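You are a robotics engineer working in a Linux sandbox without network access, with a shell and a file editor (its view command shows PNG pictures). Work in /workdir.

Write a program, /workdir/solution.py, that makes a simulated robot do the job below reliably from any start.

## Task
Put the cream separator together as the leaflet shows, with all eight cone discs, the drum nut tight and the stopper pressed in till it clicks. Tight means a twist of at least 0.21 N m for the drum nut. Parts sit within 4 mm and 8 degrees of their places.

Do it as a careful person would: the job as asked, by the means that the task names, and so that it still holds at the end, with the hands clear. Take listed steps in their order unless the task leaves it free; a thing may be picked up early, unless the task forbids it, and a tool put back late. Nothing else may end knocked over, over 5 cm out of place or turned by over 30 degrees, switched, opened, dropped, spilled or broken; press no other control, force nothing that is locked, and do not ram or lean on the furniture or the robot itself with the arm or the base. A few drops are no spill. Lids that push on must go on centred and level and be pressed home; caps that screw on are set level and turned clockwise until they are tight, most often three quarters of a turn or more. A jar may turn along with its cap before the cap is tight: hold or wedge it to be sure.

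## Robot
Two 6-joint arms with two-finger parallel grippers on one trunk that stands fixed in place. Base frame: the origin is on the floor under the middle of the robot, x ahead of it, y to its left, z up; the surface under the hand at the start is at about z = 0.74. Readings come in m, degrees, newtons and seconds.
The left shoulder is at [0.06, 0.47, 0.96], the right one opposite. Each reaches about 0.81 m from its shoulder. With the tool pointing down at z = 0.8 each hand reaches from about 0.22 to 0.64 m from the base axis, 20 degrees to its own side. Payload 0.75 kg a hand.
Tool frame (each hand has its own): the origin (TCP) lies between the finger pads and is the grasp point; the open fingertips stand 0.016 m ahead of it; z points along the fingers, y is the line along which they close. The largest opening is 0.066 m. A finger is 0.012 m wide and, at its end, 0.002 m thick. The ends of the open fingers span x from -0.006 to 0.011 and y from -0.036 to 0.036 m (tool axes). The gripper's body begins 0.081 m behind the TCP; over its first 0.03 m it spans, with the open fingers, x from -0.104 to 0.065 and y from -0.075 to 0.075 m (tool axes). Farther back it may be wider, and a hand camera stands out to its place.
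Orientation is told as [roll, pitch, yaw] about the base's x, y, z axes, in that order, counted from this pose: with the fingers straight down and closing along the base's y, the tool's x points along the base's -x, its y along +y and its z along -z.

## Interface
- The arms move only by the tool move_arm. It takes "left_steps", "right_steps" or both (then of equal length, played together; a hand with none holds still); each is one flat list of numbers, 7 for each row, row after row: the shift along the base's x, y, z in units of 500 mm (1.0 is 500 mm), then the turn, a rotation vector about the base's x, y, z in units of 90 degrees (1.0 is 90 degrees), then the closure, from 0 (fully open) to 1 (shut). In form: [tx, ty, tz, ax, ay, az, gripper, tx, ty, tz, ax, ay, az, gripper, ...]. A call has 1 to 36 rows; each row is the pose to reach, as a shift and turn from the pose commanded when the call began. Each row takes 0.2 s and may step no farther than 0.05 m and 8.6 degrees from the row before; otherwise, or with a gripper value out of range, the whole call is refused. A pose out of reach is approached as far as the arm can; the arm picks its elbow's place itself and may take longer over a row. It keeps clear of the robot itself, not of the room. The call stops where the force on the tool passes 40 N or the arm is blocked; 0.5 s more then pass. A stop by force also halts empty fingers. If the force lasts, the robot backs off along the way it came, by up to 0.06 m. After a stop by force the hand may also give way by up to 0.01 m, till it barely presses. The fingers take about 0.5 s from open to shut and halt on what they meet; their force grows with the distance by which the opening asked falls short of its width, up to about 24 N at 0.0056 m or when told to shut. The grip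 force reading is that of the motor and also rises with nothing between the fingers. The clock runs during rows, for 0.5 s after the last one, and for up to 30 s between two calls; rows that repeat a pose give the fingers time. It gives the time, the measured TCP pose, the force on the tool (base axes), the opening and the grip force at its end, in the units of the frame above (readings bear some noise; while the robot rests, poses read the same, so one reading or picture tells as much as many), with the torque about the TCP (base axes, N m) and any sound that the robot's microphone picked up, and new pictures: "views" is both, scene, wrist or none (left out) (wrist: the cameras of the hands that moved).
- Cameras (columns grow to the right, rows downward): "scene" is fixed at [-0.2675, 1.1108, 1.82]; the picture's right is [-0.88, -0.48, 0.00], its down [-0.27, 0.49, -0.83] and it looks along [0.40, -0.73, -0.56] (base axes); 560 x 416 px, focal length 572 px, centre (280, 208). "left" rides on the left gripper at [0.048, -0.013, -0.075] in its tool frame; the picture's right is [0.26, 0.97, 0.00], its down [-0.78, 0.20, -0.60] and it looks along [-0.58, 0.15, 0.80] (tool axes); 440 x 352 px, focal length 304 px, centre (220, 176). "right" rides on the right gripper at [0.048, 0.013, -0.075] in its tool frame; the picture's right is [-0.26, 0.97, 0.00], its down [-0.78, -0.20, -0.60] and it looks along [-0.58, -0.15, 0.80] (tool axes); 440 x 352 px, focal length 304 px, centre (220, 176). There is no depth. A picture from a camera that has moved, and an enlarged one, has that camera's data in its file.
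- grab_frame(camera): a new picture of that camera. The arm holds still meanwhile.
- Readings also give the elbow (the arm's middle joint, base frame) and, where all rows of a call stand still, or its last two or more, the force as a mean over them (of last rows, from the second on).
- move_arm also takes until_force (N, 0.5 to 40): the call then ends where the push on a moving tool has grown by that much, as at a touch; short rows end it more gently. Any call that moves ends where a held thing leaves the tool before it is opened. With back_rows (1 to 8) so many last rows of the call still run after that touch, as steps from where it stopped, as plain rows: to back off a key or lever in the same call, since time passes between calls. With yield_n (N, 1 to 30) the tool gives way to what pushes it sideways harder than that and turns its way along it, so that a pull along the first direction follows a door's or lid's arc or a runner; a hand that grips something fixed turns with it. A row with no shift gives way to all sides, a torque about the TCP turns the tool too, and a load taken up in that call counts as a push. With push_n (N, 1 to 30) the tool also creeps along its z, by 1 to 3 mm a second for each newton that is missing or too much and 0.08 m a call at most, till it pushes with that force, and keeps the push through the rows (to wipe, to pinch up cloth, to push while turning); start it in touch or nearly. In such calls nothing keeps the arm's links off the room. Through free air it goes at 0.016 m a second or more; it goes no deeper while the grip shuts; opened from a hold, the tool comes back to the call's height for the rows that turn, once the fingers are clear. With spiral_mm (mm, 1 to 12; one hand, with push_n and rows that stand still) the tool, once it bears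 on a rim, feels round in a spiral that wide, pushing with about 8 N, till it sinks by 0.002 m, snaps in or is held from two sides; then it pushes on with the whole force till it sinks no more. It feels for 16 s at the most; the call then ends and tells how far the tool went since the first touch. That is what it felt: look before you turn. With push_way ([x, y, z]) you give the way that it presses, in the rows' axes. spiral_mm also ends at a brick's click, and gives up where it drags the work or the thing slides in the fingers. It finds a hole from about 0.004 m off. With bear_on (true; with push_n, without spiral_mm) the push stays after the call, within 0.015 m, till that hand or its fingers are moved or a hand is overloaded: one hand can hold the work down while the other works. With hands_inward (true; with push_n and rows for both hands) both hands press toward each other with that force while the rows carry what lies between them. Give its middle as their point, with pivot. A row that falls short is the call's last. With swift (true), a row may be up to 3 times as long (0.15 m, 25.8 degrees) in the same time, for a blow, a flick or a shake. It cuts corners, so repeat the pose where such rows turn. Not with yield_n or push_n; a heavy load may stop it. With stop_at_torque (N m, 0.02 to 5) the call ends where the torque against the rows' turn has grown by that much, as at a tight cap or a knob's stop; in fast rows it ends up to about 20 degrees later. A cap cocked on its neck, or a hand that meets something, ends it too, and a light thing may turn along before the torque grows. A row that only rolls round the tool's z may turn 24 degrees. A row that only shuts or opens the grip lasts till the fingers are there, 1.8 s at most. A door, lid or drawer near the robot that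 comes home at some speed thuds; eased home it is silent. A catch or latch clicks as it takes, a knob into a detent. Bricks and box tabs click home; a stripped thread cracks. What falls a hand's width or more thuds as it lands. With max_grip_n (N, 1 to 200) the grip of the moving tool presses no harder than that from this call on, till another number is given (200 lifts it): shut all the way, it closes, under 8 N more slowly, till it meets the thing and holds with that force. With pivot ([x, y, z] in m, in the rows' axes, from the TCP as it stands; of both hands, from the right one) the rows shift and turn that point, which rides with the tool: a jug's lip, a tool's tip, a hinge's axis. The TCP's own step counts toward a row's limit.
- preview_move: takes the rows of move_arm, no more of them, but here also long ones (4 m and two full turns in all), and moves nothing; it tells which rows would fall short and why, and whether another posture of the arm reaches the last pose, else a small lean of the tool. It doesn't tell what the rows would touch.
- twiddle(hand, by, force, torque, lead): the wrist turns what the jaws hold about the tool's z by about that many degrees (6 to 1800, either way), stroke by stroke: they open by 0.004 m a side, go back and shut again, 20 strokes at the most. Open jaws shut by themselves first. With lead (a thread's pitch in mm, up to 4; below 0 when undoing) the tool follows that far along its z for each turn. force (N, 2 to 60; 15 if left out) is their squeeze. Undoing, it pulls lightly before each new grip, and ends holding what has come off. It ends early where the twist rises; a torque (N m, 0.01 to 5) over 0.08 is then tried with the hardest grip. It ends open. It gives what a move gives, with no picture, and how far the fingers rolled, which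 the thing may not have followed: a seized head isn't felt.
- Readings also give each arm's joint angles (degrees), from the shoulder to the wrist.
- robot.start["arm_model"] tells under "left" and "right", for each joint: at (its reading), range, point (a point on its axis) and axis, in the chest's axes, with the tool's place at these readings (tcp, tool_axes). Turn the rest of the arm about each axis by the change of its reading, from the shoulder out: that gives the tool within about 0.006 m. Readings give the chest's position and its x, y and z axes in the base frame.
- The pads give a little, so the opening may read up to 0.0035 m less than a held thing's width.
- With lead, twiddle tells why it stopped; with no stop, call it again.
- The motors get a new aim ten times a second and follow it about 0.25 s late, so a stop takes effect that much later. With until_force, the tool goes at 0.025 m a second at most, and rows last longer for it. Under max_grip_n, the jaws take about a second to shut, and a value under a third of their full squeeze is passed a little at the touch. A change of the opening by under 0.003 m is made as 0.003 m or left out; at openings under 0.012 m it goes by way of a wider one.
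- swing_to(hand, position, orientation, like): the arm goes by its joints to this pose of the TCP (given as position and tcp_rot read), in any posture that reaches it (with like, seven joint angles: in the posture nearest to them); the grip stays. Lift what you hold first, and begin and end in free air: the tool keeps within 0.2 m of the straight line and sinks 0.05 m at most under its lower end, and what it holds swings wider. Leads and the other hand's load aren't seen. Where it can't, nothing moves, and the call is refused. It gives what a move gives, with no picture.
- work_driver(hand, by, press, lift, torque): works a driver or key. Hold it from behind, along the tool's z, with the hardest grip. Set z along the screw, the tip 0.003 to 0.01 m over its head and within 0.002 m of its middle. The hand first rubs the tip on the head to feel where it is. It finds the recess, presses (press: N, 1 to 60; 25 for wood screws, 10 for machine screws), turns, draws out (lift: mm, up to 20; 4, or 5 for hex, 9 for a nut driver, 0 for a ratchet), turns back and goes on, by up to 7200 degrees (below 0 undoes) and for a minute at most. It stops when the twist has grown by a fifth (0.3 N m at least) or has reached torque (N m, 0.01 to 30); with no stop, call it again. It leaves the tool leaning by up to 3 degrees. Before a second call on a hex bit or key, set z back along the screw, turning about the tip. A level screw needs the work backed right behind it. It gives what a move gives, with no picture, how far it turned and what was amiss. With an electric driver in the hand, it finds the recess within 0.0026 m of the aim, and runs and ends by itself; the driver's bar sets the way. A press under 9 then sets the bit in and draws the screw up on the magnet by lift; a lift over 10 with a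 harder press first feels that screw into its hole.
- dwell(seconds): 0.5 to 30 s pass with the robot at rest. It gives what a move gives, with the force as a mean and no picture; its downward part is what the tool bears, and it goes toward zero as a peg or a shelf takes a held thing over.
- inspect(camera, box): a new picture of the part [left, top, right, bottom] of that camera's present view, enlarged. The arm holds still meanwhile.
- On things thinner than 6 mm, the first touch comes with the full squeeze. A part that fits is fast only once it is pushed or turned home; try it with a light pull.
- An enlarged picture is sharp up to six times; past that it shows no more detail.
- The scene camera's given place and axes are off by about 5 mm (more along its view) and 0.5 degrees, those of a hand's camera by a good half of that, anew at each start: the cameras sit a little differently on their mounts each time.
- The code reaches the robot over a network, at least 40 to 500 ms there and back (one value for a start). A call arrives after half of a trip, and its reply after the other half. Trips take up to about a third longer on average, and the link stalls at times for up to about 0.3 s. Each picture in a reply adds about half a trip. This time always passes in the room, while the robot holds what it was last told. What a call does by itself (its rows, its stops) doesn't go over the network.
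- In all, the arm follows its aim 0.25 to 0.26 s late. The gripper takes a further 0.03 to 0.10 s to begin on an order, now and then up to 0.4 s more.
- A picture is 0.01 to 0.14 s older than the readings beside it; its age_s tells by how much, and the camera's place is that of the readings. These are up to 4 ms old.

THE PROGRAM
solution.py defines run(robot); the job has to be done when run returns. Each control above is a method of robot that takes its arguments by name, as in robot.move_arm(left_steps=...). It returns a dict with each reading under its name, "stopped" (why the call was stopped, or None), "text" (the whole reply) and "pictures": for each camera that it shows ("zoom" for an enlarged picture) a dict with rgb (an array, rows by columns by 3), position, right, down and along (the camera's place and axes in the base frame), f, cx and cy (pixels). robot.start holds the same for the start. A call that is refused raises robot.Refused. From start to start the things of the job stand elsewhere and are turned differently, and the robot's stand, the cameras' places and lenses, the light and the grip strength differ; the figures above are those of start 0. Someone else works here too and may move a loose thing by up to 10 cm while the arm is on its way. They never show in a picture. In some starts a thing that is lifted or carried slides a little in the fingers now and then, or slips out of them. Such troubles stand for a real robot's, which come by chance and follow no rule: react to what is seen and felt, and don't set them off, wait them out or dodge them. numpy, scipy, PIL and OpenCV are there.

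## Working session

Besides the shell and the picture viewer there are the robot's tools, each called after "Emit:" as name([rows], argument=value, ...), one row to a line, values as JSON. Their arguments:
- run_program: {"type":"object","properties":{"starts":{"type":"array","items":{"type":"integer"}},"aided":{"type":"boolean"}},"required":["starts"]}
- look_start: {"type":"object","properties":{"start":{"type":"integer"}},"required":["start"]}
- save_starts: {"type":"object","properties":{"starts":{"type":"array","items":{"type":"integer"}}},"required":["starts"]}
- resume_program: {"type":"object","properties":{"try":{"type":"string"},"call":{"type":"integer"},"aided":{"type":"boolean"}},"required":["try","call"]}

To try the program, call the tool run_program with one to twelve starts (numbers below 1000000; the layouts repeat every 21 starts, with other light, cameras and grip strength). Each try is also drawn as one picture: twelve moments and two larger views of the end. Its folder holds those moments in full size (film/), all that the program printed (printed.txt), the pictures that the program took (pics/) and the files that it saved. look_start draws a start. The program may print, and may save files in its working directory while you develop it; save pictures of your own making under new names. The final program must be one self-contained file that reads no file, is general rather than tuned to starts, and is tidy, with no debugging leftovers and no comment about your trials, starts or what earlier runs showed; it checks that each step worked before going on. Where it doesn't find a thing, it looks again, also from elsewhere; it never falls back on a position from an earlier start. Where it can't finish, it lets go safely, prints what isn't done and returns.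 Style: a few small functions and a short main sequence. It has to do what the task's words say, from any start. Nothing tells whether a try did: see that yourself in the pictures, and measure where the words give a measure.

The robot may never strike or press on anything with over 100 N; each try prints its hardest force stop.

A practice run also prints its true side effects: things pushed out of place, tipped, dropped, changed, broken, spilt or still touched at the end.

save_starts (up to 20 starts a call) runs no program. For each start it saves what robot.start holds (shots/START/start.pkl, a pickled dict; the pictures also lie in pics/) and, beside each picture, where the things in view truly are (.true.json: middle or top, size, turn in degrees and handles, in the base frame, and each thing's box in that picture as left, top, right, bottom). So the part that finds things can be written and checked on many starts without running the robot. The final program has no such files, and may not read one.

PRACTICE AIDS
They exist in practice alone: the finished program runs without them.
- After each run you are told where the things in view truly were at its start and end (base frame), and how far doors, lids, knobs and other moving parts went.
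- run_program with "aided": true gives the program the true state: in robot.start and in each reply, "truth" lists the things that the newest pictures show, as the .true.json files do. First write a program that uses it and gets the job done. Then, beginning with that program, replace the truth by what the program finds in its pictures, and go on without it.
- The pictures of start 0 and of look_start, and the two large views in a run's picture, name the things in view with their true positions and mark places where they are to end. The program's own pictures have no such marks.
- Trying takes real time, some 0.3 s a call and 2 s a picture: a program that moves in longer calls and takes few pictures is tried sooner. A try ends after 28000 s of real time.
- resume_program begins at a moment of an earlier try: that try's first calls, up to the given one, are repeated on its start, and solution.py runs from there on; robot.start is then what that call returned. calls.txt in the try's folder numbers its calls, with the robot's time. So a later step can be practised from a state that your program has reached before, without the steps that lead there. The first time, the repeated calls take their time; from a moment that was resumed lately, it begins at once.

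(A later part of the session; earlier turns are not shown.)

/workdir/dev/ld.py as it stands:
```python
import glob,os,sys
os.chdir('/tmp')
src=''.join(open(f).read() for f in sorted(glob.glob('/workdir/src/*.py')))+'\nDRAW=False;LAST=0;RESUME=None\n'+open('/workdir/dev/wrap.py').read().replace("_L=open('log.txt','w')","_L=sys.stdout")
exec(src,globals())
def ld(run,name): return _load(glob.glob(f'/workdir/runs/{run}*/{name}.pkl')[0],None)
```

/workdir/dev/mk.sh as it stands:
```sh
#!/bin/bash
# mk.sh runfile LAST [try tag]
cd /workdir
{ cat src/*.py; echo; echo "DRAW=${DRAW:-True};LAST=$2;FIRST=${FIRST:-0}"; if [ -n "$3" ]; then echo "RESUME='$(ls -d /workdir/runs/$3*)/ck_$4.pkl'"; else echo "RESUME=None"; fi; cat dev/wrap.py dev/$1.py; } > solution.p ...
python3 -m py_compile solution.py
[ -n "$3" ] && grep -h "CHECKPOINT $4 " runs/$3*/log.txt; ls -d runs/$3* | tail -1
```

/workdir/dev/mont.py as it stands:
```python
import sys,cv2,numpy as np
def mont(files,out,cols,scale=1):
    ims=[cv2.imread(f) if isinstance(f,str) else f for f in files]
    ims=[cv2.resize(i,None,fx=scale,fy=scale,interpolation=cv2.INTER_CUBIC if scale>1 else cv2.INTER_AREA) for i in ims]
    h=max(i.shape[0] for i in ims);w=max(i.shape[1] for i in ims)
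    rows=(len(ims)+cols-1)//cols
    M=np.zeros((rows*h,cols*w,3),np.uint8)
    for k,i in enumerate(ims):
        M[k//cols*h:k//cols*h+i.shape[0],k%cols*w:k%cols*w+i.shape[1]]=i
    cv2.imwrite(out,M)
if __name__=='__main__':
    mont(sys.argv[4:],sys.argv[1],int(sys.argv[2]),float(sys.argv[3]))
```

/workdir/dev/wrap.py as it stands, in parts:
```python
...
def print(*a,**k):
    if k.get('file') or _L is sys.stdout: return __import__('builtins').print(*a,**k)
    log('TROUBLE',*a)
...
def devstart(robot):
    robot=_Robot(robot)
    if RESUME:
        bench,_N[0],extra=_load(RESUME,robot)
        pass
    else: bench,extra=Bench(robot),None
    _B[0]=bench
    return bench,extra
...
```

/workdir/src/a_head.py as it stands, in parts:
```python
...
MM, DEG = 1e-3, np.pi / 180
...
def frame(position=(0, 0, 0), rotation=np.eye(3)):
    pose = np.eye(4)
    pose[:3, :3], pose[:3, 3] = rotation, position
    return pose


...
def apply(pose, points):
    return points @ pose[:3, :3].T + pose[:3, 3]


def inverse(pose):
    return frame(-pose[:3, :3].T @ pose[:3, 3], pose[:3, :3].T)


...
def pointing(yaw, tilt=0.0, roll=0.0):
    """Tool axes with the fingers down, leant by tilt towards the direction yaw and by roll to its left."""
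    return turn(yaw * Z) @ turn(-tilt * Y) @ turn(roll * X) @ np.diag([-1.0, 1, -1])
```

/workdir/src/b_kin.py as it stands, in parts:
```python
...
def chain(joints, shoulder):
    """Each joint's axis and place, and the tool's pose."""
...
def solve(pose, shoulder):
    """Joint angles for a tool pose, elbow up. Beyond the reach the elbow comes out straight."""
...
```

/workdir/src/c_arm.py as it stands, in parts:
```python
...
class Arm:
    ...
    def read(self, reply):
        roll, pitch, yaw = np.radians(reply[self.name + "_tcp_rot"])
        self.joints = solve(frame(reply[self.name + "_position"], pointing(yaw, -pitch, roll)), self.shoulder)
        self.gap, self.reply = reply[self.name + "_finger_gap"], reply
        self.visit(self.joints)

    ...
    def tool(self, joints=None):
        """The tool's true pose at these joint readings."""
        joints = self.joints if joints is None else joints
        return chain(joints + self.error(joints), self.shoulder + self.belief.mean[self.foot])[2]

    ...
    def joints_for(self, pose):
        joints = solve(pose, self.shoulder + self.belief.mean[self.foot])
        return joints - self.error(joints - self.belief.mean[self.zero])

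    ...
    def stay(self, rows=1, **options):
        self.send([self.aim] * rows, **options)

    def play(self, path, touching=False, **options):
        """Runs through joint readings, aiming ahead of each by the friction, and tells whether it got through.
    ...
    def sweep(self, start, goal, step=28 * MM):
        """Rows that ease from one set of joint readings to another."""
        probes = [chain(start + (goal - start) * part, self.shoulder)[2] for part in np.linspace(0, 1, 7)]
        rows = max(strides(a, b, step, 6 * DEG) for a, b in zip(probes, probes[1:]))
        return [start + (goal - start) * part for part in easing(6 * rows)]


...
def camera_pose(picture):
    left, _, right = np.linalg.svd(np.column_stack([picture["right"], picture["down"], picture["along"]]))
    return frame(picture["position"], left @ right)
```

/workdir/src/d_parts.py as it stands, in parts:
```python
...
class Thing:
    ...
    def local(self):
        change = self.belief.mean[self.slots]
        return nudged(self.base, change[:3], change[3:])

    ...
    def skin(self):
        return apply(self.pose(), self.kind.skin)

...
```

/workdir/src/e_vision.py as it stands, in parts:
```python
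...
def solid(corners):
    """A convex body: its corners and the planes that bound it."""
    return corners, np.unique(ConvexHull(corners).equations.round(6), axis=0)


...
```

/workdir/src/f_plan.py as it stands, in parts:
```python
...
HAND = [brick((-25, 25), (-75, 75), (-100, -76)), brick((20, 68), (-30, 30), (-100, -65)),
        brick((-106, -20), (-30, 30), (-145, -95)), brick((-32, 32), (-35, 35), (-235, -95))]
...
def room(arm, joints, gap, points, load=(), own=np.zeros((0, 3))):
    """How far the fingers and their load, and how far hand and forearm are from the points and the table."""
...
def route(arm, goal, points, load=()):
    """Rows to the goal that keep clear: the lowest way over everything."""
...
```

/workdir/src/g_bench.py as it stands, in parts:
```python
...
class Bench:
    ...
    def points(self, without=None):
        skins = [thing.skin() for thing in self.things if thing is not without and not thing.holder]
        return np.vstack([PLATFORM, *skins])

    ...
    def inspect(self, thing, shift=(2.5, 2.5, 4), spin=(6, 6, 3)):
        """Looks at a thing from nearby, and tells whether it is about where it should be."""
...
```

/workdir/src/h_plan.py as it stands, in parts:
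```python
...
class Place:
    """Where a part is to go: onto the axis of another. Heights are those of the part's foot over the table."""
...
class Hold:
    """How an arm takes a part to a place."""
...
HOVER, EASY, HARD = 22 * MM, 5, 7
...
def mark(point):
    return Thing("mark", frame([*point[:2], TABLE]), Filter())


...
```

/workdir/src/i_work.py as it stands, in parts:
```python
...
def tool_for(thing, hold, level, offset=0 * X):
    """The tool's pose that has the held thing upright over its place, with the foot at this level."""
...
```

View /workdir/dev/m.png

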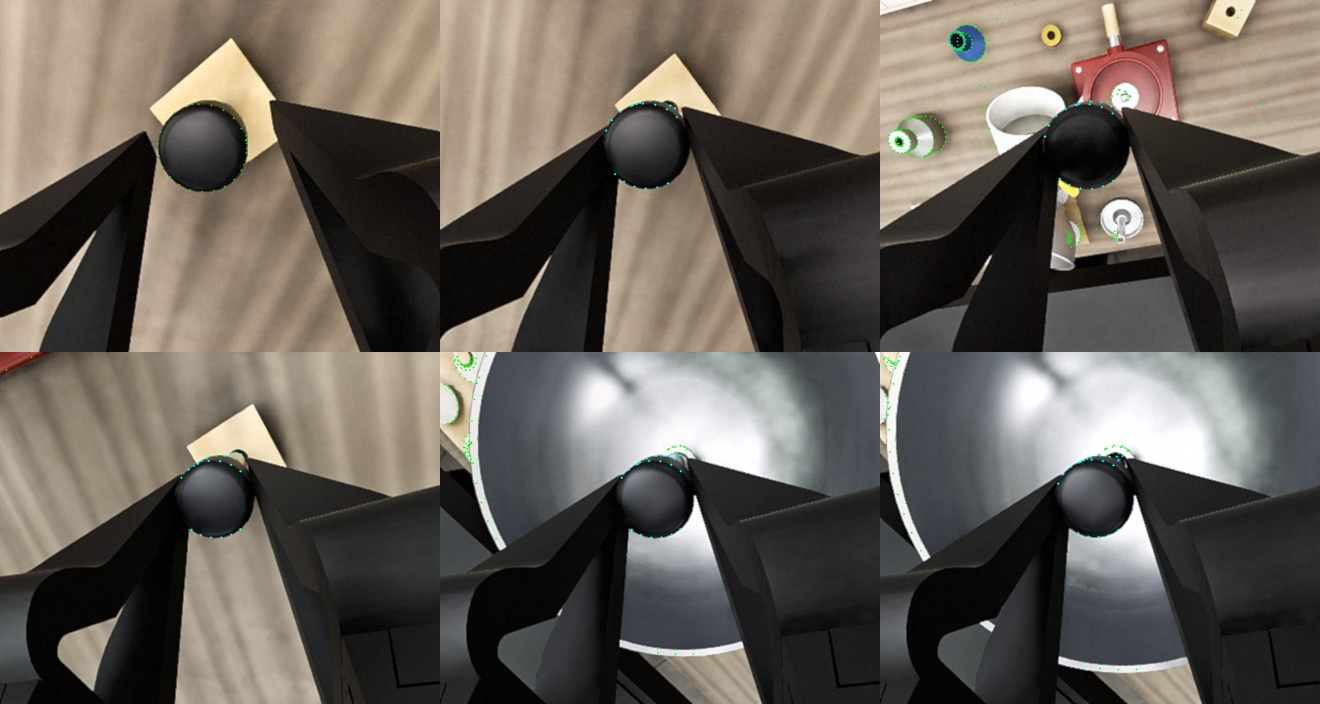

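```bash
cd /workdir && cat > /tmp/t1.py <<'E'
exec(open('/workdir/dev/ld.py').read())
b,arm,pic,thing,a=ld('033_start0','v_0325')
b2,arm2,*_=ld('033_start0','v_0328')
goal=np.array([33,17,42,-11,103,-152])*DEG
print('start',(arm.joints/DEG).round(),arm.tool()[:3,3].round(3).tolist())
load=[solid(apply(thing.local(),thing.kind.skin[::3]))]
pts=b.points()
rows=route(arm,goal,pts,load)
for r in rows:
    t,bd=room(arm,r,arm.gap,pts,load)
    print((r/DEG).round(),arm.tool(r)[:3,3].round(3).tolist(),(t/MM).round(),(bd/MM).round())
E
python3 /tmp/t1.py | cut -c1-170
```

```text
start [-2. 40. 63. 18. 87. 56.] [0.557, -0.426, 0.892]
[-2. 40. 62. 18. 89. 57.] [0.557, -0.425, 0.904] [100. 100. 100. 100. 100. 100.  31.] [100.  81. 100. 100.  99.]
[-2. 38. 60. 18. 93. 58.] [0.555, -0.424, 0.929] [100. 100. 100. 100. 100. 100.  56.] [100.  71. 100. 100. 104.]
[-2. 37. 58. 19. 96. 59.] [0.553, -0.423, 0.953] [100. 100. 100. 100. 100. 100.  80.] [100.  60. 100.  96. 150.]
[-2. 35. 56. 19. 99. 60.] [0.548, -0.423, 0.978] [100. 100. 100. 100. 100. 100.  93.] [ 95.  52. 100.  88. 150.]
[ -2.  34.  54.  19. 103.  61.] [0.543, -0.422, 1.002] [93. 93. 93. 93. 93. 93. 87.] [ 87.  44. 100.  80. 150.]
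[ -2.  33.  51.  20. 106.  63.] [0.536, -0.422, 1.026] [84. 84. 84. 84. 84. 84. 81.] [100. 100. 100. 100. 150.]
[ -2.  31.  49.  20. 110.  64.] [0.528, -0.422, 1.05] [76. 76. 76. 76. 76. 76. 75.] [100. 100. 100. 100. 150.]
[ -2.  30.  47.  20. 113.  65.] [0.518, -0.422, 1.073] [68. 68. 68. 68. 86. 86. 69.] [100. 100. 100. 100. 150.]
[ -2.  28.  45.  21. 116.  66.] [0.508, -0.423, 1.096] [ 60.  61.  60.  61. 100. 100.  68.] [100. 100. 100. 100. 150.]
[ -2.  27.  43.  21. 120.  67.] [0.496, -0.423, 1.118] [ 53.  55.  64.  64. 100. 100.  69.] [100. 100. 100. 100. 150.]
[ -2.  26.  42.  21. 121.  68.] [0.489, -0.424, 1.129] [ 62.  62.  73.  73. 100. 100.  70.] [100. 100. 100. 100. 150.]
[ -2.  26.  41.  21. 122.  68.] [0.487, -0.424, 1.132] [ 64.  65.  76.  76. 100. 100.  70.] [100. 100. 100. 100. 150.]
[ -1.  26.  41.  21. 122.  66.] [0.488, -0.422, 1.132] [ 64.  64.  75.  75. 100. 100.  68.] [100. 100. 100. 100. 150.]
[ -1.  26.  41.  20. 121.  60.] [0.488, -0.417, 1.133] [ 63.  63.  74.  74. 100. 100.  64.] [100. 100. 100. 100. 150.]
[  0.  25.  41.  19. 121.  55.] [0.488, -0.413, 1.133] [ 62.  62.  73.  73. 100. 100.  59.] [100. 100. 100. 100. 150.]
[  1.  25.  41.  18. 120.  50.] [0.489, -0.409, 1.134] [ 61.  61.  72.  72. 100. 100.  55.] [100. 100. 100. 100. 150.]
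[  2.  25.  41.  18. 120.  45.] [0.489, -0.404, 1.135] [ 60.  60.  71.  71. 100. 100.  51.] [100. 100. 100. 100. 150.]
[  3.  25.  41.  17. 119.  39.] [0.489, -0.4, 1.136] [ 59.  59.  70.  70. 100. 100.  46.] [100. 100. 100. 100. 150.]
[  4.  25.  41.  16. 119.  34.] [0.49, -0.396, 1.137] [ 58.  58.  70.  70. 100. 100.  42.] [100. 100. 100. 100. 150.]
[  4.  24.  41.  15. 119.  29.] [0.49, -0.392, 1.137] [ 57.  58.  69.  69. 100. 100.  37.] [100. 100. 100. 100. 150.]
[  5.  24.  41.  15. 118.  24.] [0.49, -0.387, 1.138] [ 57.  57.  69.  69. 100. 100.  32.] [100. 100. 100. 100. 150.]
[  6.  24.  41.  14. 118.  19.] [0.49, -0.383, 1.139] [ 57.  57.  69.  69. 100. 100.  26.] [100. 100. 100. 100. 150.]
[  7.  24.  41.  13. 117.  13.] [0.49, -0.379, 1.14] [ 57.  57.  69.  69. 100. 100.  22.] [100. 100. 100. 100. 150.]
[  8.  24.  42.  12. 117.   8.] [0.49, -0.375, 1.141] [ 57.  57.  69.  69. 100. 100.  17.] [100. 100. 100. 100. 150.]
[  8.  23.  42.  12. 116.   3.] [0.49, -0.37, 1.142] [ 57.  57.  69.  69. 100. 100.  12.] [100. 100. 100. 100. 150.]
[  9.  23.  42.  11. 116.  -2.] [0.49, -0.366, 1.144] [ 58.  58.  70.  70. 100. 100.   7.] [100. 100. 100. 100. 150.]
[ 10.  23.  42.  10. 115.  -8.] [0.49, -0.362, 1.145] [ 58.  58.  70.  70. 100. 100.   1.] [100. 100. 100. 100. 150.]
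[ 11.  23.  42.   9. 115. -13.] [0.49, -0.358, 1.146] [ 59.  59.  71.  71. 100. 100.  -4.] [100. 100. 100. 100. 150.]
[ 12.  22.  42.   9. 115. -18.] [0.489, -0.354, 1.147] [ 59.  59.  71.  71. 100. 100.  -4.] [100. 100. 100. 100. 150.]
[ 13.  22.  42.   8. 114. -23.] [0.489, -0.35, 1.149] [ 60.  60.  72.  72. 100. 100.  -2.] [100. 100. 100. 100. 150.]
[ 13.  22.  42.   7. 114. -28.] [0.489, -0.345, 1.15] [ 60.  60.  72.  72. 100. 100.   3.] [100. 100. 100. 100. 150.]
[ 14.  22.  42.   6. 113. -34.] [0.488, -0.341, 1.151] [ 60.  60.  72.  72. 100. 100.   7.] [100. 100. 100. 100. 150.]
[ 15.  22.  42.   6. 113. -39.] [0.488, -0.337, 1.153] [ 61.  61.  73.  73. 100. 100.  12.] [100. 100. 100. 100. 150.]
[ 16.  21.  42.   5. 112. -44.] [0.488, -0.333, 1.154] [ 61.  61.  73.  73. 100. 100.  18.] [100. 100. 100. 100. 150.]
[ 17.  21.  42.   4. 112. -49.] [0.487, -0.329, 1.156] [ 61.  62.  73.  73. 100. 100.  23.] [100. 100. 100. 100. 150.]
[ 18.  21.  42.   3. 111. -55.] [0.487, -0.325, 1.158] [ 62.  62.  74.  74. 100. 100.  27.] [100. 100. 100. 100. 150.]
[ 18.  21.  42.   2. 111. -60.] [0.486, -0.321, 1.159] [ 63.  64.  74.  75. 100. 100.  32.] [100. 100. 100. 100. 150.]
[ 19.  21.  42.   2. 110. -65.] [0.486, -0.317, 1.161] [ 64.  65.  75.  75. 100. 100.  35.] [100. 100. 100. 100. 150.]
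[ 20.  20.  42.   1. 110. -70.] [0.485, -0.313, 1.163] [ 65.  66.  76.  76. 100. 100.  40.] [100. 100. 100. 100. 150.]
[ 21.  20.  42.   0. 110. -75.] [0.484, -0.309, 1.165] [ 67.  67.  77.  77. 100. 100.  43.] [100. 100. 100. 100. 150.]
[ 22.  20.  42.  -1. 109. -81.] [0.483, -0.304, 1.167] [ 68.  69.  78.  79. 100. 100.  47.] [100. 100. 100. 100. 150.]
[ 23.  20.  42.  -1. 109. -86.] [0.483, -0.3, 1.169] [ 70.  70.  79.  80. 100. 100.  51.] [100. 100. 100. 100. 150.]
[ 23.  19.  42.  -2. 108. -91.] [0.482, -0.296, 1.17] [ 72.  72.  81.  81. 100. 100.  54.] [100. 100. 100. 100. 150.]
[ 24.  19.  42.  -3. 108. -96.] [0.481, -0.292, 1.173] [ 75.  75.  87.  87. 100. 100.  57.] [100. 100. 100. 100. 150.]
[  25.   19.   42.   -4.  107. -102.] [0.48, -0.288, 1.175] [100. 100. 100. 100. 100. 100.  60.] [100. 100. 100. 100. 150.]
[  26.   19.   42.   -4.  107. -107.] [0.479, -0.284, 1.177] [100. 100. 100. 100. 100. 100.  61.] [100. 100. 100. 100. 150.]
[  27.   19.   42.   -5.  106. -112.] [0.478, -0.28, 1.179] [100. 100. 100. 100. 100. 100.  64.] [100. 100. 100. 100. 150.]
[  28.   18.   42.   -6.  106. -117.] [0.477, -0.276, 1.181] [100. 100. 100. 100. 100. 100.  66.] [100. 100. 100. 100. 150.]
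[  28.   18.   42.   -7.  106. -122.] [0.476, -0.272, 1.183] [100. 100. 100. 100. 100. 100.  68.] [100. 100. 100. 100. 150.]
[  29.   18.   42.   -7.  105. -128.] [0.475, -0.268, 1.186] [100. 100. 100. 100. 100. 100.  70.] [100. 100. 100. 100. 150.]
[  30.   18.   42.   -8.  105. -133.] [0.473, -0.264, 1.188] [100. 100. 100. 100. 100. 100.  71.] [100. 100. 100. 100. 150.]
[  31.   18.   42.   -9.  104. -138.] [0.472, -0.26, 1.19] [100. 100. 100. 100. 100. 100.  72.] [100. 100. 100. 100. 150.]
[  32.   17.   42.  -10.  104. -143.] [0.471, -0.257, 1.193] [100. 100. 100. 100. 100. 100.  73.] [100. 100. 100. 100. 150.]
[  32.   17.   42.  -11.  103. -149.] [0.469, -0.253, 1.195] [100. 100. 100. 100. 100. 100.  73.] [100. 100. 100. 100. 150.]
[  33.   17.   42.  -11.  103. -151.] [0.469, -0.251, 1.197] [100. 100. 100. 100. 100. 100.  75.] [100. 100. 100. 100. 150.]
[  33.   17.   42.  -11.  103. -152.] [0.468, -0.25, 1.197] [100. 100. 100. 100. 100. 100.  75.] [100. 100. 100. 100. 150.]
```

```bash
cd /workdir && cat > /tmp/t1.py <<'E'
exec(open('/workdir/dev/ld.py').read())
b,arm,pic,thing,a=ld('033_start29','v_0178')
b2,arm2,*_=ld('033_start29','v_0182')
print('stop',(arm2.joints/DEG).round(),arm2.tool()[:3,3].round(3).tolist(),arm2.reply['left_joint angles'],arm2.reply['left_ft_force'])
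h=Hold(0,-30*DEG,1,96*DEG,180*DEG,arm,Place(mark(np.array([.44,.03])),0))
goal=arm.joints_for(tool_for(thing,h,HOVER))
print('start',(arm.joints/DEG).round(),arm.tool()[:3,3].round(3).tolist())
load=[solid(apply(thing.local(),thing.kind.skin[::3]))]
pts=b.points()
rows=route(arm,goal,pts,load)
for i,r in enumerate(rows):
    t,bd=room(arm,r,arm.gap,pts,load)
    if i%3==0 or i>55: print(i,(r/DEG).round(),arm.tool(r)[:3,3].round(3).tolist(),round(t.min()/MM),(bd/MM).round())
E
python3 /tmp/t1.py | cut -c1-170; sed -n '/^\[204\]/,/^\[330\]/p' runs/033_start29/log.txt | grep -v "settle\|truth" | cut -c1-170 | tail -42
```

```text
stop [-58.  42.  74.  32.  52. 103.] [0.433, 0.033, 0.833] [57.6, 42.5, 0.0, 74.2, -32.2, 51.4, -102.7] [0.8, -0.4, -7.5]
start [ -23.   63.   45.  -32.   61. -105.] [0.599, 0.137, 0.78]
0 [ -23.   62.   44.  -32.   62. -106.] [0.6, 0.137, 0.793] 42 [ 42.  71.  70.  66. 150.]
3 [ -23.   57.   42.  -30.   69. -110.] [0.599, 0.137, 0.857] 59 [100. 100. 100. 100. 150.]
6 [ -24.   56.   43.  -28.   69. -104.] [0.594, 0.133, 0.858] 54 [100. 100. 100. 100. 150.]
9 [-26.  55.  44. -25.  68. -91.] [0.583, 0.125, 0.853] 46 [100. 100. 100. 100. 150.]
12 [-28.  54.  46. -21.  67. -77.] [0.572, 0.118, 0.849] 41 [100. 100. 100. 100. 150.]
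15 [-30.  53.  48. -17.  66. -64.] [0.562, 0.111, 0.845] 27 [100. 100. 100. 100. 150.]
18 [-33.  52.  50. -14.  65. -51.] [0.551, 0.104, 0.843] 22 [100. 100. 100. 100. 150.]
21 [-35.  51.  52. -10.  65. -38.] [0.541, 0.098, 0.841] 22 [ 97. 100. 100. 100. 150.]
24 [-37.  50.  54.  -6.  64. -25.] [0.531, 0.092, 0.84] 17 [ 90. 100. 100. 100. 150.]
27 [-39.  49.  56.  -3.  63. -11.] [0.521, 0.086, 0.839] 16 [ 95. 100. 100. 100. 150.]
30 [-41.  48.  57.   1.  62.   2.] [0.511, 0.08, 0.839] 16 [ 79. 100. 100. 100. 150.]
33 [-43.  47.  59.   5.  61.  15.] [0.502, 0.074, 0.84] 18 [ 52.  97.  53.  86. 143.]
36 [-45.  46.  61.   8.  60.  28.] [0.492, 0.068, 0.841] 21 [ 76. 100.  38.  69. 133.]
39 [-47.  45.  63.  12.  59.  42.] [0.482, 0.062, 0.844] 29 [ 89. 100.  19.  82. 127.]
42 [-49.  44.  65.  16.  58.  55.] [0.472, 0.056, 0.846] 38 [ 86. 100.  16.  79. 122.]
45 [-52.  43.  67.  19.  58.  68.] [0.462, 0.05, 0.849] 43 [ 56. 100.  22.  61. 120.]
48 [-54.  42.  68.  23.  57.  81.] [0.452, 0.043, 0.853] 35 [ 34.  79.  35.  36. 121.]
51 [-56.  41.  70.  27.  56.  95.] [0.442, 0.036, 0.857] 19 [ 17.  50.  49.  44. 125.]
54 [-58.  41.  72.  30.  55. 106.] [0.433, 0.03, 0.86] 22 [ 21.  46.  49.  47. 129.]
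56 [-58.  42.  72.  30.  54. 105.] [0.433, 0.029, 0.848] 18 [ 14.  45.  46.  44. 126.]
57 [-58.  44.  73.  32.  51. 103.] [0.434, 0.029, 0.823] 9 [ 3. 44. 44. 39. 95.]
58 [-58.  47.  73.  33.  49. 101.] [0.433, 0.029, 0.798] 51 [ 4. 45. 44. 40. 79.]
59 [-58.  48.  74.  34.  47. 100.] [0.433, 0.03, 0.785] 47 [ 8. 45. 36. 40. 73.]
60 [-58.  48.  74.  34.  47.  99.] [0.433, 0.03, 0.781] 45 [12. 45. 33. 40. 72.]
[281] STEP 18 bowl
[283]   go left [-42.  45.  61.  -4.  54.   7.] err [14.5 14.1  7.9] 4.7s
[284]   look l free BAD sup 0.13/544 ch [ 0. -0. -0. -0.  0.  0.] necked disc rel [ 83.2 156.8  -0.3] lean [ 0. -0.] | carr:0.11/276/5
[285]   go left [ -31.   51.   53.  -40.   56. -110.] err [ 3.1 -1.7  0.1] 1.7s
[286]   look l free BAD sup 0.04/588 ch [-0. -0.  0. -0. -0. -0.] necked disc rel [ 83.2 156.8  -0.3] lean [ 0. -0.] | hous:0.18/232/1
[287]   go left [-28.  59.  40. -31.  71.  75.] err [ 0.3 -1.1  1.2] 2.0s
[288]   look l free BAD sup 0.03/522 ch [-0.  0. -0.  0.  0. -0.] necked disc rel [ 83.1 156.8  -0.3] lean [ 0. -0.] | hous:0.09/627/4 spou:0.38/102/1 carr:0.50/344/3 nut
[288]  SEARCH necked disc [0.556, 0.007, 0.74]
[289]   go left [-26.  50.  43. -21.  80.  71.] err [-0.9 -2.9 -1.3] 0.6s
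[291]   go left [-42.  40.  56.  -3.  74.   5.] err [ 0.3  5.2 -1.7] 0.8s
[293]   go left [-49.  47.  43.  17.  67. 139.] err [ 1.6 -3.7  1.7] 1.5s
[295]   go left [-14.  50.  67. -52.  66. 105.] err [-8.3 -2.1  0.6] 1.4s
[296]   likeness [0.618, 0.021, 0.74] 0.68
[296]   likeness [0.614, 0.021, 0.752] 0.51
[297]   go left [-28.  54.  49. -26.  56.  53.] err [ 2.8  4.8 -1.5] 1.1s
[298]   look l free  sup 0.75/518 ch [-0.1  0.7 -0.4  0.2  0.1 -0.2] necked disc rel [145.3 171.6  -0.5] lean [ 0.2 -0.2] | carr:0.49/351/3
[298]  FOUND necked disc [0.618, 0.022, 0.739]
[298]  MOVE bowl [0.675, -0.663, 0.74] right cost 0.3 tilt 10 side -1 az 288 0 to float chamber [0.474, -0.149]
[299]   grip 66.0 -> 66.0 0.0 moved [-2.1  0.5 -0.5]
[301]   go right [-21.  47.  53.  -5.  74.  52.] err [-2.1 -6.2  3.2] 2.1s
[302]   look r free  sup 0.70/196 ch [-2.3  2.3  0.7  0.4  0.7 -0.9] bowl rel [ 200.5 -510.7    0.5] lean [ 0.7 -0.5] | 
[303]   straight to z 110.7 err [0.9 0.4 2.2] F [3.4, -1.5, 3.7] gap 20.1 
[305]   straight to z 81.2 err [ 0.4  0.6 -0.2] F [3.2, -2.2, 2.7] gap 20.1 
[306]   look r free  sup 0.64/238 ch [ 1.  -1.5 -1.2 -0.3 -0.4  2. ] bowl rel [ 201.5 -512.3   -0.8] lean [ 0.3 -0.3] | 
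[308]   grip 0.0 -> 4.0 30.1 moved [ 1.1 -0.4 -0.1]
[310]   look r held  sup 0.41/161 ch [  6.4 -11.6  11.5   4.1   1.3  -1.8] bowl rel [ 190.9 -507.4    5.7] lean [ 5.  -0.5] | 
[311]   go right [29. 18. 59.  1. 91. 29.] err [-3.3 -1.  -2.7] 4.0s
[312]   look r held  sup 0.60/156 ch [ 1.  -3.9  1.3  2.5  0.3 -1.4] bowl rel [ -2.8  -4.7 269.8] lean [0.4 3.2] | 
[313]   straight to z 341.4 err [ 0.3  0.6 -0.3] F [14.9, 9.2, 3.2] gap 2.6 foot 255.8
[314]   look r held  sup 0.71/148 ch [-0.5  0.9  2.3  0.8  0.3  1.8] bowl rel [  2.8   2.2 254. ] lean [0.5 0.7] | 
[318]   straight to z 327.9 err [-0.2  0.9  4.2] F [0.6, 0.8, 2.4] gap 2.6 foot 246.2
[320]   look r held  sup 0.72/151 ch [-0.3 -1.7 -1.4  1.2 -1.4 -1.7] bowl rel [  1.9   0.2 246.6] lean [-2.1  1.3] | 
[322] SOUND thud
[322] TEXT heard: thud | stops so far: 1, the hardest at 66 N
[322]   grip 12.6 -> 12.5 0.1 moved [0.9 0.7 0.1]
[324]   grip 66.0 -> 65.7 0.1 moved [1.  0.3 0.7]
[325]   go right [42.  8. 66. -4. 86. 17.] err [ 1.6 -1.4  6.5] 0.8s
[326]   look r free BAD sup 0.07/668 ch [0. 0. 0. 0. 0. 0.] bowl rel [  1.7   0.8 245.5] lean [0. 0.] | 
[327]   go right [ 27.  13.  59.  17.  93. -43.] err [-1.4 -0.1  1.3] 0.8s
[328]   look r free BAD sup 0.13/686 ch [0. 0. 0. 0. 0. 0.] bowl rel [  1.6   0.8 245.5] lean [0. 0.] | 
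[329]   go right [ 20.  14.  62.  38.  85. 118.] err [-0.1  0.5 -1.4] 1.6s
[330]   look r free BAD sup 0.07/610 ch [0. 0. 0. 0. 0. 0.] bowl rel [  1.6   0.8 245.5] lean [0. 0.] | 
```

```bash
cd /workdir && python3 dev/mont.py dev/m.png 3 0.5 runs/033_start29/look_0178.jpg runs/033_start29/look_0182.jpg $(ls runs/033_start29/look_02[6-8]*.jpg | tail -5) $(ls runs/033_start29/look_03[12]*.jpg | head -2)
```

```text
(no output)
```

View /workdir/dev/m.png

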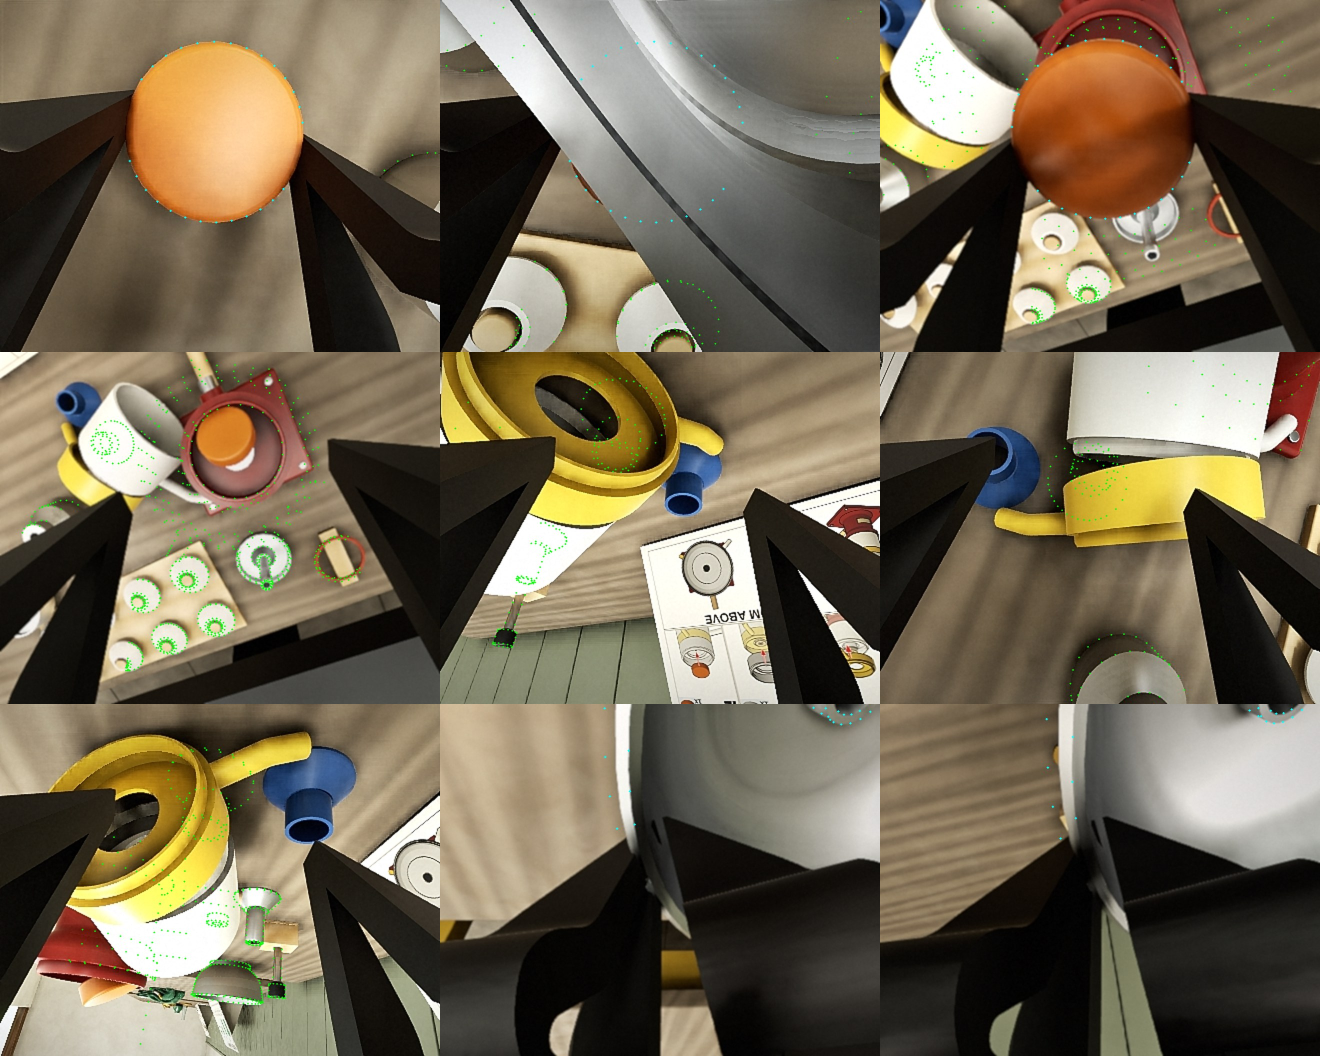

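```bash
cd /workdir && sed -n '/^\[204\]/,/^\[281\]/p' runs/033_start29/log.txt | grep -v "settle" | cut -c1-190; cat dev/top.py | head -40
```

```text
[204]   grip 66.0 -> 65.7 0.1 moved [-0.1  0.6  0.5]
[205]   go left [ -29.   61.   42.   -9.   62. -160.] err [1.4 2.8 4.3] 0.7s
[206]   look l free  sup 0.95/276 ch [ 0.5 -0.6 -0.8 -0.6 -1.4 -0.1] float rel [131.4 277.3   0.1] lean [ 1.6 -0.9] | 
[206]      truth [0.604, 0.126, 0.749] [0.74, 0.758] yaw -139.0 tilt 0 est [0.6041, 0.1274, 0.7491] 7
[207]   straight to z 36.9 err [-0.7  1.5  0.4] F [2.8, 0.3, 3.3] gap 65.7 
[213]   straight to z 21.9 err [-4.2  0.7 -2.4] F [2.4, -2.3, 2.8] gap 65.7 
[219]   look l free  sup 0.94/276 ch [-0.1 -0.2 -0.5 -0.7 -0.9 -0.1] float rel [131.3 277.2  -0.4] lean [ 0.7 -0.3] | 
[219]      truth [0.604, 0.126, 0.749] [0.74, 0.758] yaw -139.0 tilt 0 est [0.6039, 0.1274, 0.7486] 6
[225]   grip 0.0 -> 52.5 30.3 moved [-0.3  0.2 -0.1]
[227]   look l held  sup 0.91/212 ch [ 0.2 -0.2 -0.4  0.3 -0.1  0.1] float rel [132.2 278.7  19.2] lean [ 0.9 -1. ] | 
[227]      truth [0.605, 0.127, 0.768] [0.759, 0.778] yaw -138.0 tilt 1 est [0.6049, 0.1288, 0.7682] 7
[229]   go left [-54.  50.  65.  16.  55. 116.] err [-3.5  2.8  2.5] 8.3s
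[230]   look l held  sup 0.90/212 ch [-0.   0.1  0.3 -0.3  0.2 -0.1] float rel [-36.  181.5  24. ] lean [-0.6  2.4] | 
[230]      truth [0.437, 0.031, 0.773] [0.763, 0.783] yaw -91.0 tilt 2 est [0.4364, 0.0321, 0.773] 54
[231]   straight to z 26.2 err [0.3 0.9 0.8] F [-6.2, 10.8, 2.8] gap 52.5 foot 4.8
[232]   look l held  sup 0.85/212 ch [ 0.1 -0.1 -0.5  0.4  0.1  0.1] float rel [-32.4 180.8   5. ] lean [-0.1 -0.3] | 
[232]      truth [0.441, 0.03, 0.754] [0.744, 0.763] yaw -89.0 tilt 1 est [0.44, 0.031, 0.754] 56
[234]   straight to z 17.7 err [ 0.7 -2.9  4.6] F [-8.9, 11.5, 6.8] gap 52.5 foot 0.6
[236]   look l held  sup 0.84/212 ch [-0.2 -0.3  0.1  2.  -0.9 -1.5] float rel [-31.8 176.9   0.3] lean [ 0.7 -1.2] | 
[236]      truth [0.442, 0.026, 0.749] [0.74, 0.758] yaw -90.0 tilt 0 est [0.4408, 0.027, 0.7493] 57
[238]   grip 62.5 -> 62.4 0.0 moved [0.1 0.2 0.1]
[240]   grip 66.0 -> 66.0 0.1 moved [ 0.7 -1.6  2.6]
[241]   go left [-53.  40.  69.  14.  57. 131.] err [-0.1 -2.4 -2.5] 0.8s
[242]   look l free  sup 0.88/221 ch [ 2.  -3.2  0.8 -1.2 -4.6  2.7] float rel [-30.5 176.5   0.8] lean [-4.7  1.1] | hous:0.47/172/1
[242]      truth [0.442, 0.026, 0.749] [0.74, 0.758] yaw -90.0 tilt 0 est [0.4413, 0.027, 0.7498] 60
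[242]  MOVED True float rel [-30.5 176.5   0.8] lean [-4.7  1.1] yaw 60 aside 3.8 over 3.1
[242]  MOVE float [0.442, 0.027, 0.741] right cost 2.5 tilt -10 side 1 az 204 168 to float chamber [0.474, -0.149]
[243]   grip 66.0 -> 66.0 0.1 moved [-1.7  0.4 -1. ]
[247]   go right [  55.   61.   41.   -8.   68. -147.] err [0.  1.5 1.8] 7.1s
[248]   look r free  sup 0.80/321 ch [-0.7  0.3  0.7  1.8  2.7  3.4] float rel [-31.2 176.8   1.5] lean [-2.  -0.9] | 
[248]      truth [0.442, 0.026, 0.749] [0.74, 0.758] yaw -90.0 tilt 0 est [0.441, 0.0269, 0.7505] 63
[249]   straight to z 39.1 err [-1.7  0.9 -0.9] F [0.1, -0.1, 2.7] gap 66.0 
[253]   straight to z 24.1 err [-2.7 -2.9 -4.3] F [-2.8, -3.5, 4.0] gap 66.0 
[256]   look r free  sup 0.67/339 ch [-0.5 -0.4 -0.4 -0.1  1.2 -5.9] float rel [-31.8 176.4   1.1] lean [-0.8 -0.6] | 
[256]      truth [0.442, 0.026, 0.749] [0.74, 0.758] yaw -90.0 tilt 0 est [0.4406, 0.0266, 0.7501] 57
[257]   grip 0.0 -> 52.1 30.0 moved [0.9 1.3 0. ]
[259]   look r held  sup 0.68/278 ch [ 1.5  0.2  0.4 -0.3  0.1  1.7] float rel [-35.3 173.   15.5] lean [-0.1  0. ] | 
[259]      truth [0.438, 0.023, 0.764] [0.754, 0.773] yaw -90.0 tilt 1 est [0.4372, 0.0234, 0.7645] 55
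[260]   go right [  40.   30.   52.   -6.   92. -129.] err [-1.3 -1.2  0.8] 2.5s
[261]   look r held  sup 0.83/228 ch [-0.9 -0.2  0.9  1.1 -1.9 -1.6] float rel [ -0.7  -0.6 274.4] lean [ 1.4 -0.9] | cham:0.09/812/16 disc:0.07/365/0 disc:0.47/157/0
[262]   straight to z 280.2 err [ 1.5 -0.6  0.4] F [15.0, 12.2, 4.6] gap 52.1 foot 257.3
[265]   straight to z 267.9 err [-0.  -1.8 -0.3] F [13.5, 11.1, 3.5] gap 52.1 foot 244.2
[268]   straight to z 262.4 err [2.6 0.3 3.9] F [9.8, 7.3, 4.1] gap 52.1 foot 242.9
[269]   look r held  sup 0.79/216 ch [-0.  -0.  -0.   0.3 -1.3  0.1] float rel [  4.5   1.5 242.4] lean [ 0.6 -1.1] | cham:0.10/1124/29 disc:0.01/288/0
[273]   straight to z 254.2 err [-0.1  0.9  2.1] F [11.7, 11.4, 1.8] gap 52.1 foot 233.1
[275]   look r held  sup 0.83/216 ch [-0.   0.1  0.   0.9 -0.2 -3.5] float rel [  1.9   1.6 233.1] lean [-0.  -0.4] | cham:0.10/1132/28 hood:0.43/101/0 disc:0.00/141/0
[277]   grip 62.1 -> 62.0 0.0 moved [-0.3  0.1 -0.1]
[279]   grip 66.0 -> 66.0 0.0 moved [-0.1  1.6 -0.1]
[280]   go right [  43.   26.   50.  -14.   93. -128.] err [ 1.1 -3.1 -4.5] 0.4s
[281]   look r free  sup 0.90/196 ch [ 1.1 -7.   6.6  5.3 10.4 -3.9] float rel [  2.8  -6.1 230.6] lean [10.2 -5.6] | cham:0.11/1708/10 disc:0.00/356/0
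exec(open('/workdir/dev/ld.py').read())
def top(b,title=''):
    im=np.full((1000,620,3),255,np.uint8);px=lambda p:(int((p[0]-.15)*1000),int((.3-p[1])*1000))
    for t in b.things:
        for p in t.skin(): cv2.circle(im,px(p),1,(int(255-min(p[2]-TABLE,.125)*2000),100,int(min(p[2]-TABLE,.125)*2000)),-1)
        if t.kind.paint and t.name!='cone disc': cv2.putText(im,t.name.split()[-1],px(t.place()),0,.55,(0,0,0),2)
    for a in b.arms:
        for r in (650,720): cv2.circle(im,px(a.shoulder),r,(0,180,0),1)
    cv2.putText(im,title,(5,20),0,.7,(0,0,0),2);return im[60:880,60:]
if __name__=='__main__': cv2.imwrite('/workdir/dev/m.png',np.hstack([top(ld(tr,'ck_0')[0],tr) for tr in sys.argv[1:]]))
```

```bash
cd /workdir && cat > dev/r8.py <<'E'
def run(robot):
    bench,first=devstart(robot);robot=bench.right.robot
    r,l=bench.right,bench.left
    out=[]
    def to(arm,pose): arm.play(arm.sweep(arm.joints,solve(pose,arm.shoulder)))
    to(r,frame([.40,-.42,1.0],pointing(0,0)))
    to(l,frame([.40,0.02,1.02],pointing(-90*DEG,62*DEG)))
    for yaw in (0,45,90,135,-90,-45):
        to(r,frame([.40,-.33,1.0],pointing(yaw*DEG,0)))
        l.stay(views='wrist');pic=l.reply['pictures']['left']
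        sc=robot.start['pictures']['scene'];cam=camera_pose(sc);p=apply(inverse(cam),r.tool()[:3,3]+.12*Z);u=sc['f']*p[:2]/p[2]+[sc['cx'],sc['cy']]
        z=robot.inspect(camera='scene',box=[int(u[0]-60),int(u[1]-60),int(u[0]+60),int(u[1]+60)])['pictures']['zoom']
        out.append((pic,z,r.joints,r.shoulder))
    pickle.dump(out,open('hand.pkl','wb'))
E
dev/mk.sh r8 0; python3 - <<'E'
exec(open('/workdir/dev/ld.py').read())
for n in ('v_0178','v_0182','v_0185'):
    b,arm,*_=ld('033_start29',n)
    print(n,[(t['name'],t['centre'],t['tilt']) for t in arm.reply['truth'] if any(k in t['name'] for k in('spout','chamber','hood'))])
E
```

```text
runs/033_start4
v_0178 [('drum hood', [0.487, 0.137, 0.777], 0), ('skim milk spout', [0.454, -0.12, 0.893], 0), ('cream spout', [0.46, -0.172, 0.942], 0), ('float chamber', [0.474, -0.149, 0.972], 0)]
v_0182 [('drum hood', [0.487, 0.137, 0.777], 0), ('skim milk spout', [0.493, -0.057, 0.787], 104), ('cream spout', [0.515, 0.03, 0.781], 90), ('float chamber', [0.458, 0.046, 0.898], 84)]
v_0185 [('drum hood', [0.487, 0.137, 0.777], 0), ('skim milk spout', [0.494, -0.058, 0.787], 104), ('cream spout', [0.514, 0.03, 0.781], 90), ('float chamber', [0.412, 0.272, 0.766], 174)]
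```

Emit:
run_program(starts=[0])

```text
start 0: the program ran to its end; ended at 42 s after 21 calls; force stops 0; side effects: none; picture: runs/034_start0/film.png
truly, at the start (base frame, m): drum base middle [0.257, -0.197, 0.787], turned -101.0 degrees; sealing ring middle [0.329, -0.301, 0.754], turned -83.0 degrees; disc carrier middle [0.436, -0.054, 0.769], turned -20.0 degrees; cone disc middle [0.239, 0.172, 0.771], turned -88.0 degrees; cone disc middle [0.243, 0.086, 0.771], turned -88.0 degrees; cone disc middle [0.246, 0.0, 0.771], turned -88.0 degrees; cone disc middle [0.25, -0.086, 0.771], turned -88.0 degrees; cone disc middle [0.325, 0.175, 0.771], turned -88.0 degrees; cone disc middle [0.329, 0.089, 0.771], turned -88.0 degrees; cone disc middle [0.332, 0.003, 0.771], turned -88.0 degrees; cone disc middle [0.336, -0.083, 0.771], turned -88.0 degrees; necked top disc middle [0.615, -0.008, 0.759], turned -7.0 degrees; drum hood middle [0.486, 0.125, 0.777], turned -179.0 degrees; skim milk spout middle [0.352, -0.483, 0.779], turned 139.0 degrees; cream spout middle [0.707, -0.306, 0.756], turned 31.0 degrees; float chamber middle [0.38, -0.819, 0.76], turned -28.0 degrees
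truly, at the end (base frame, m): drum base middle [0.257, -0.197, 0.787], turned -101.0 degrees; sealing ring middle [0.329, -0.301, 0.754], turned -83.0 degrees; disc carrier middle [0.436, -0.054, 0.769], turned -20.0 degrees; cone disc middle [0.243, 0.086, 0.771], turned -88.0 degrees; cone disc middle [0.246, 0.0, 0.771], turned -88.0 degrees; cone disc middle [0.25, -0.086, 0.771], turned -88.0 degrees; cone disc middle [0.325, 0.175, 0.771], turned -88.0 degrees; cone disc middle [0.329, 0.089, 0.771], turned -88.0 degrees; cone disc middle [0.332, 0.003, 0.771], turned -88.0 degrees; cone disc middle [0.336, -0.083, 0.771], turned -88.0 degrees; necked top disc middle [0.615, -0.008, 0.759], turned -7.0 degrees; drum hood middle [0.486, 0.125, 0.777], turned -179.0 degrees; skim milk spout middle [0.352, -0.483, 0.779], turned 139.0 degrees; cream spout middle [0.707, -0.306, 0.756], turned 31.0 degrees; float chamber middle [0.38, -0.819, 0.76], turned -28.0 degrees; milk float middle [0.524, -0.024, 0.749], turned 107.0 degrees
```

```bash
cd /workdir && cat > /tmp/t2.py <<'E'
exec(open('/workdir/dev/ld.py').read())
out=pickle.load(open('/workdir/runs/034_start0/hand.pkl','rb'))
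ims=[[],[]]
for pic,z,j,sh in out:
    tool=chain(j,sh)[2]
    for k,p in enumerate((pic,z)):
        im=p['rgb'][...,::-1].copy();im=(255*(im/255.)**.55).astype(np.uint8);cam=camera_pose(p)
        for c,_ in HAND:
            P=apply(inverse(cam)@tool,c);u=p['f']*P[:,:2]/P[:,2:]+[p['cx'],p['cy']]
            cv2.polylines(im,[cv2.convexHull(u.astype(np.int32))],True,(0,255,0),1)
        ims[k].append(cv2.resize(im,(440,352 if k==0 else 440)))
cv2.imwrite('/workdir/dev/m.png',np.vstack([np.hstack(r[i:i+3]) for r in ims for i in (0,3)]))
E
python3 /tmp/t2.py
```

```text
(no output)
```

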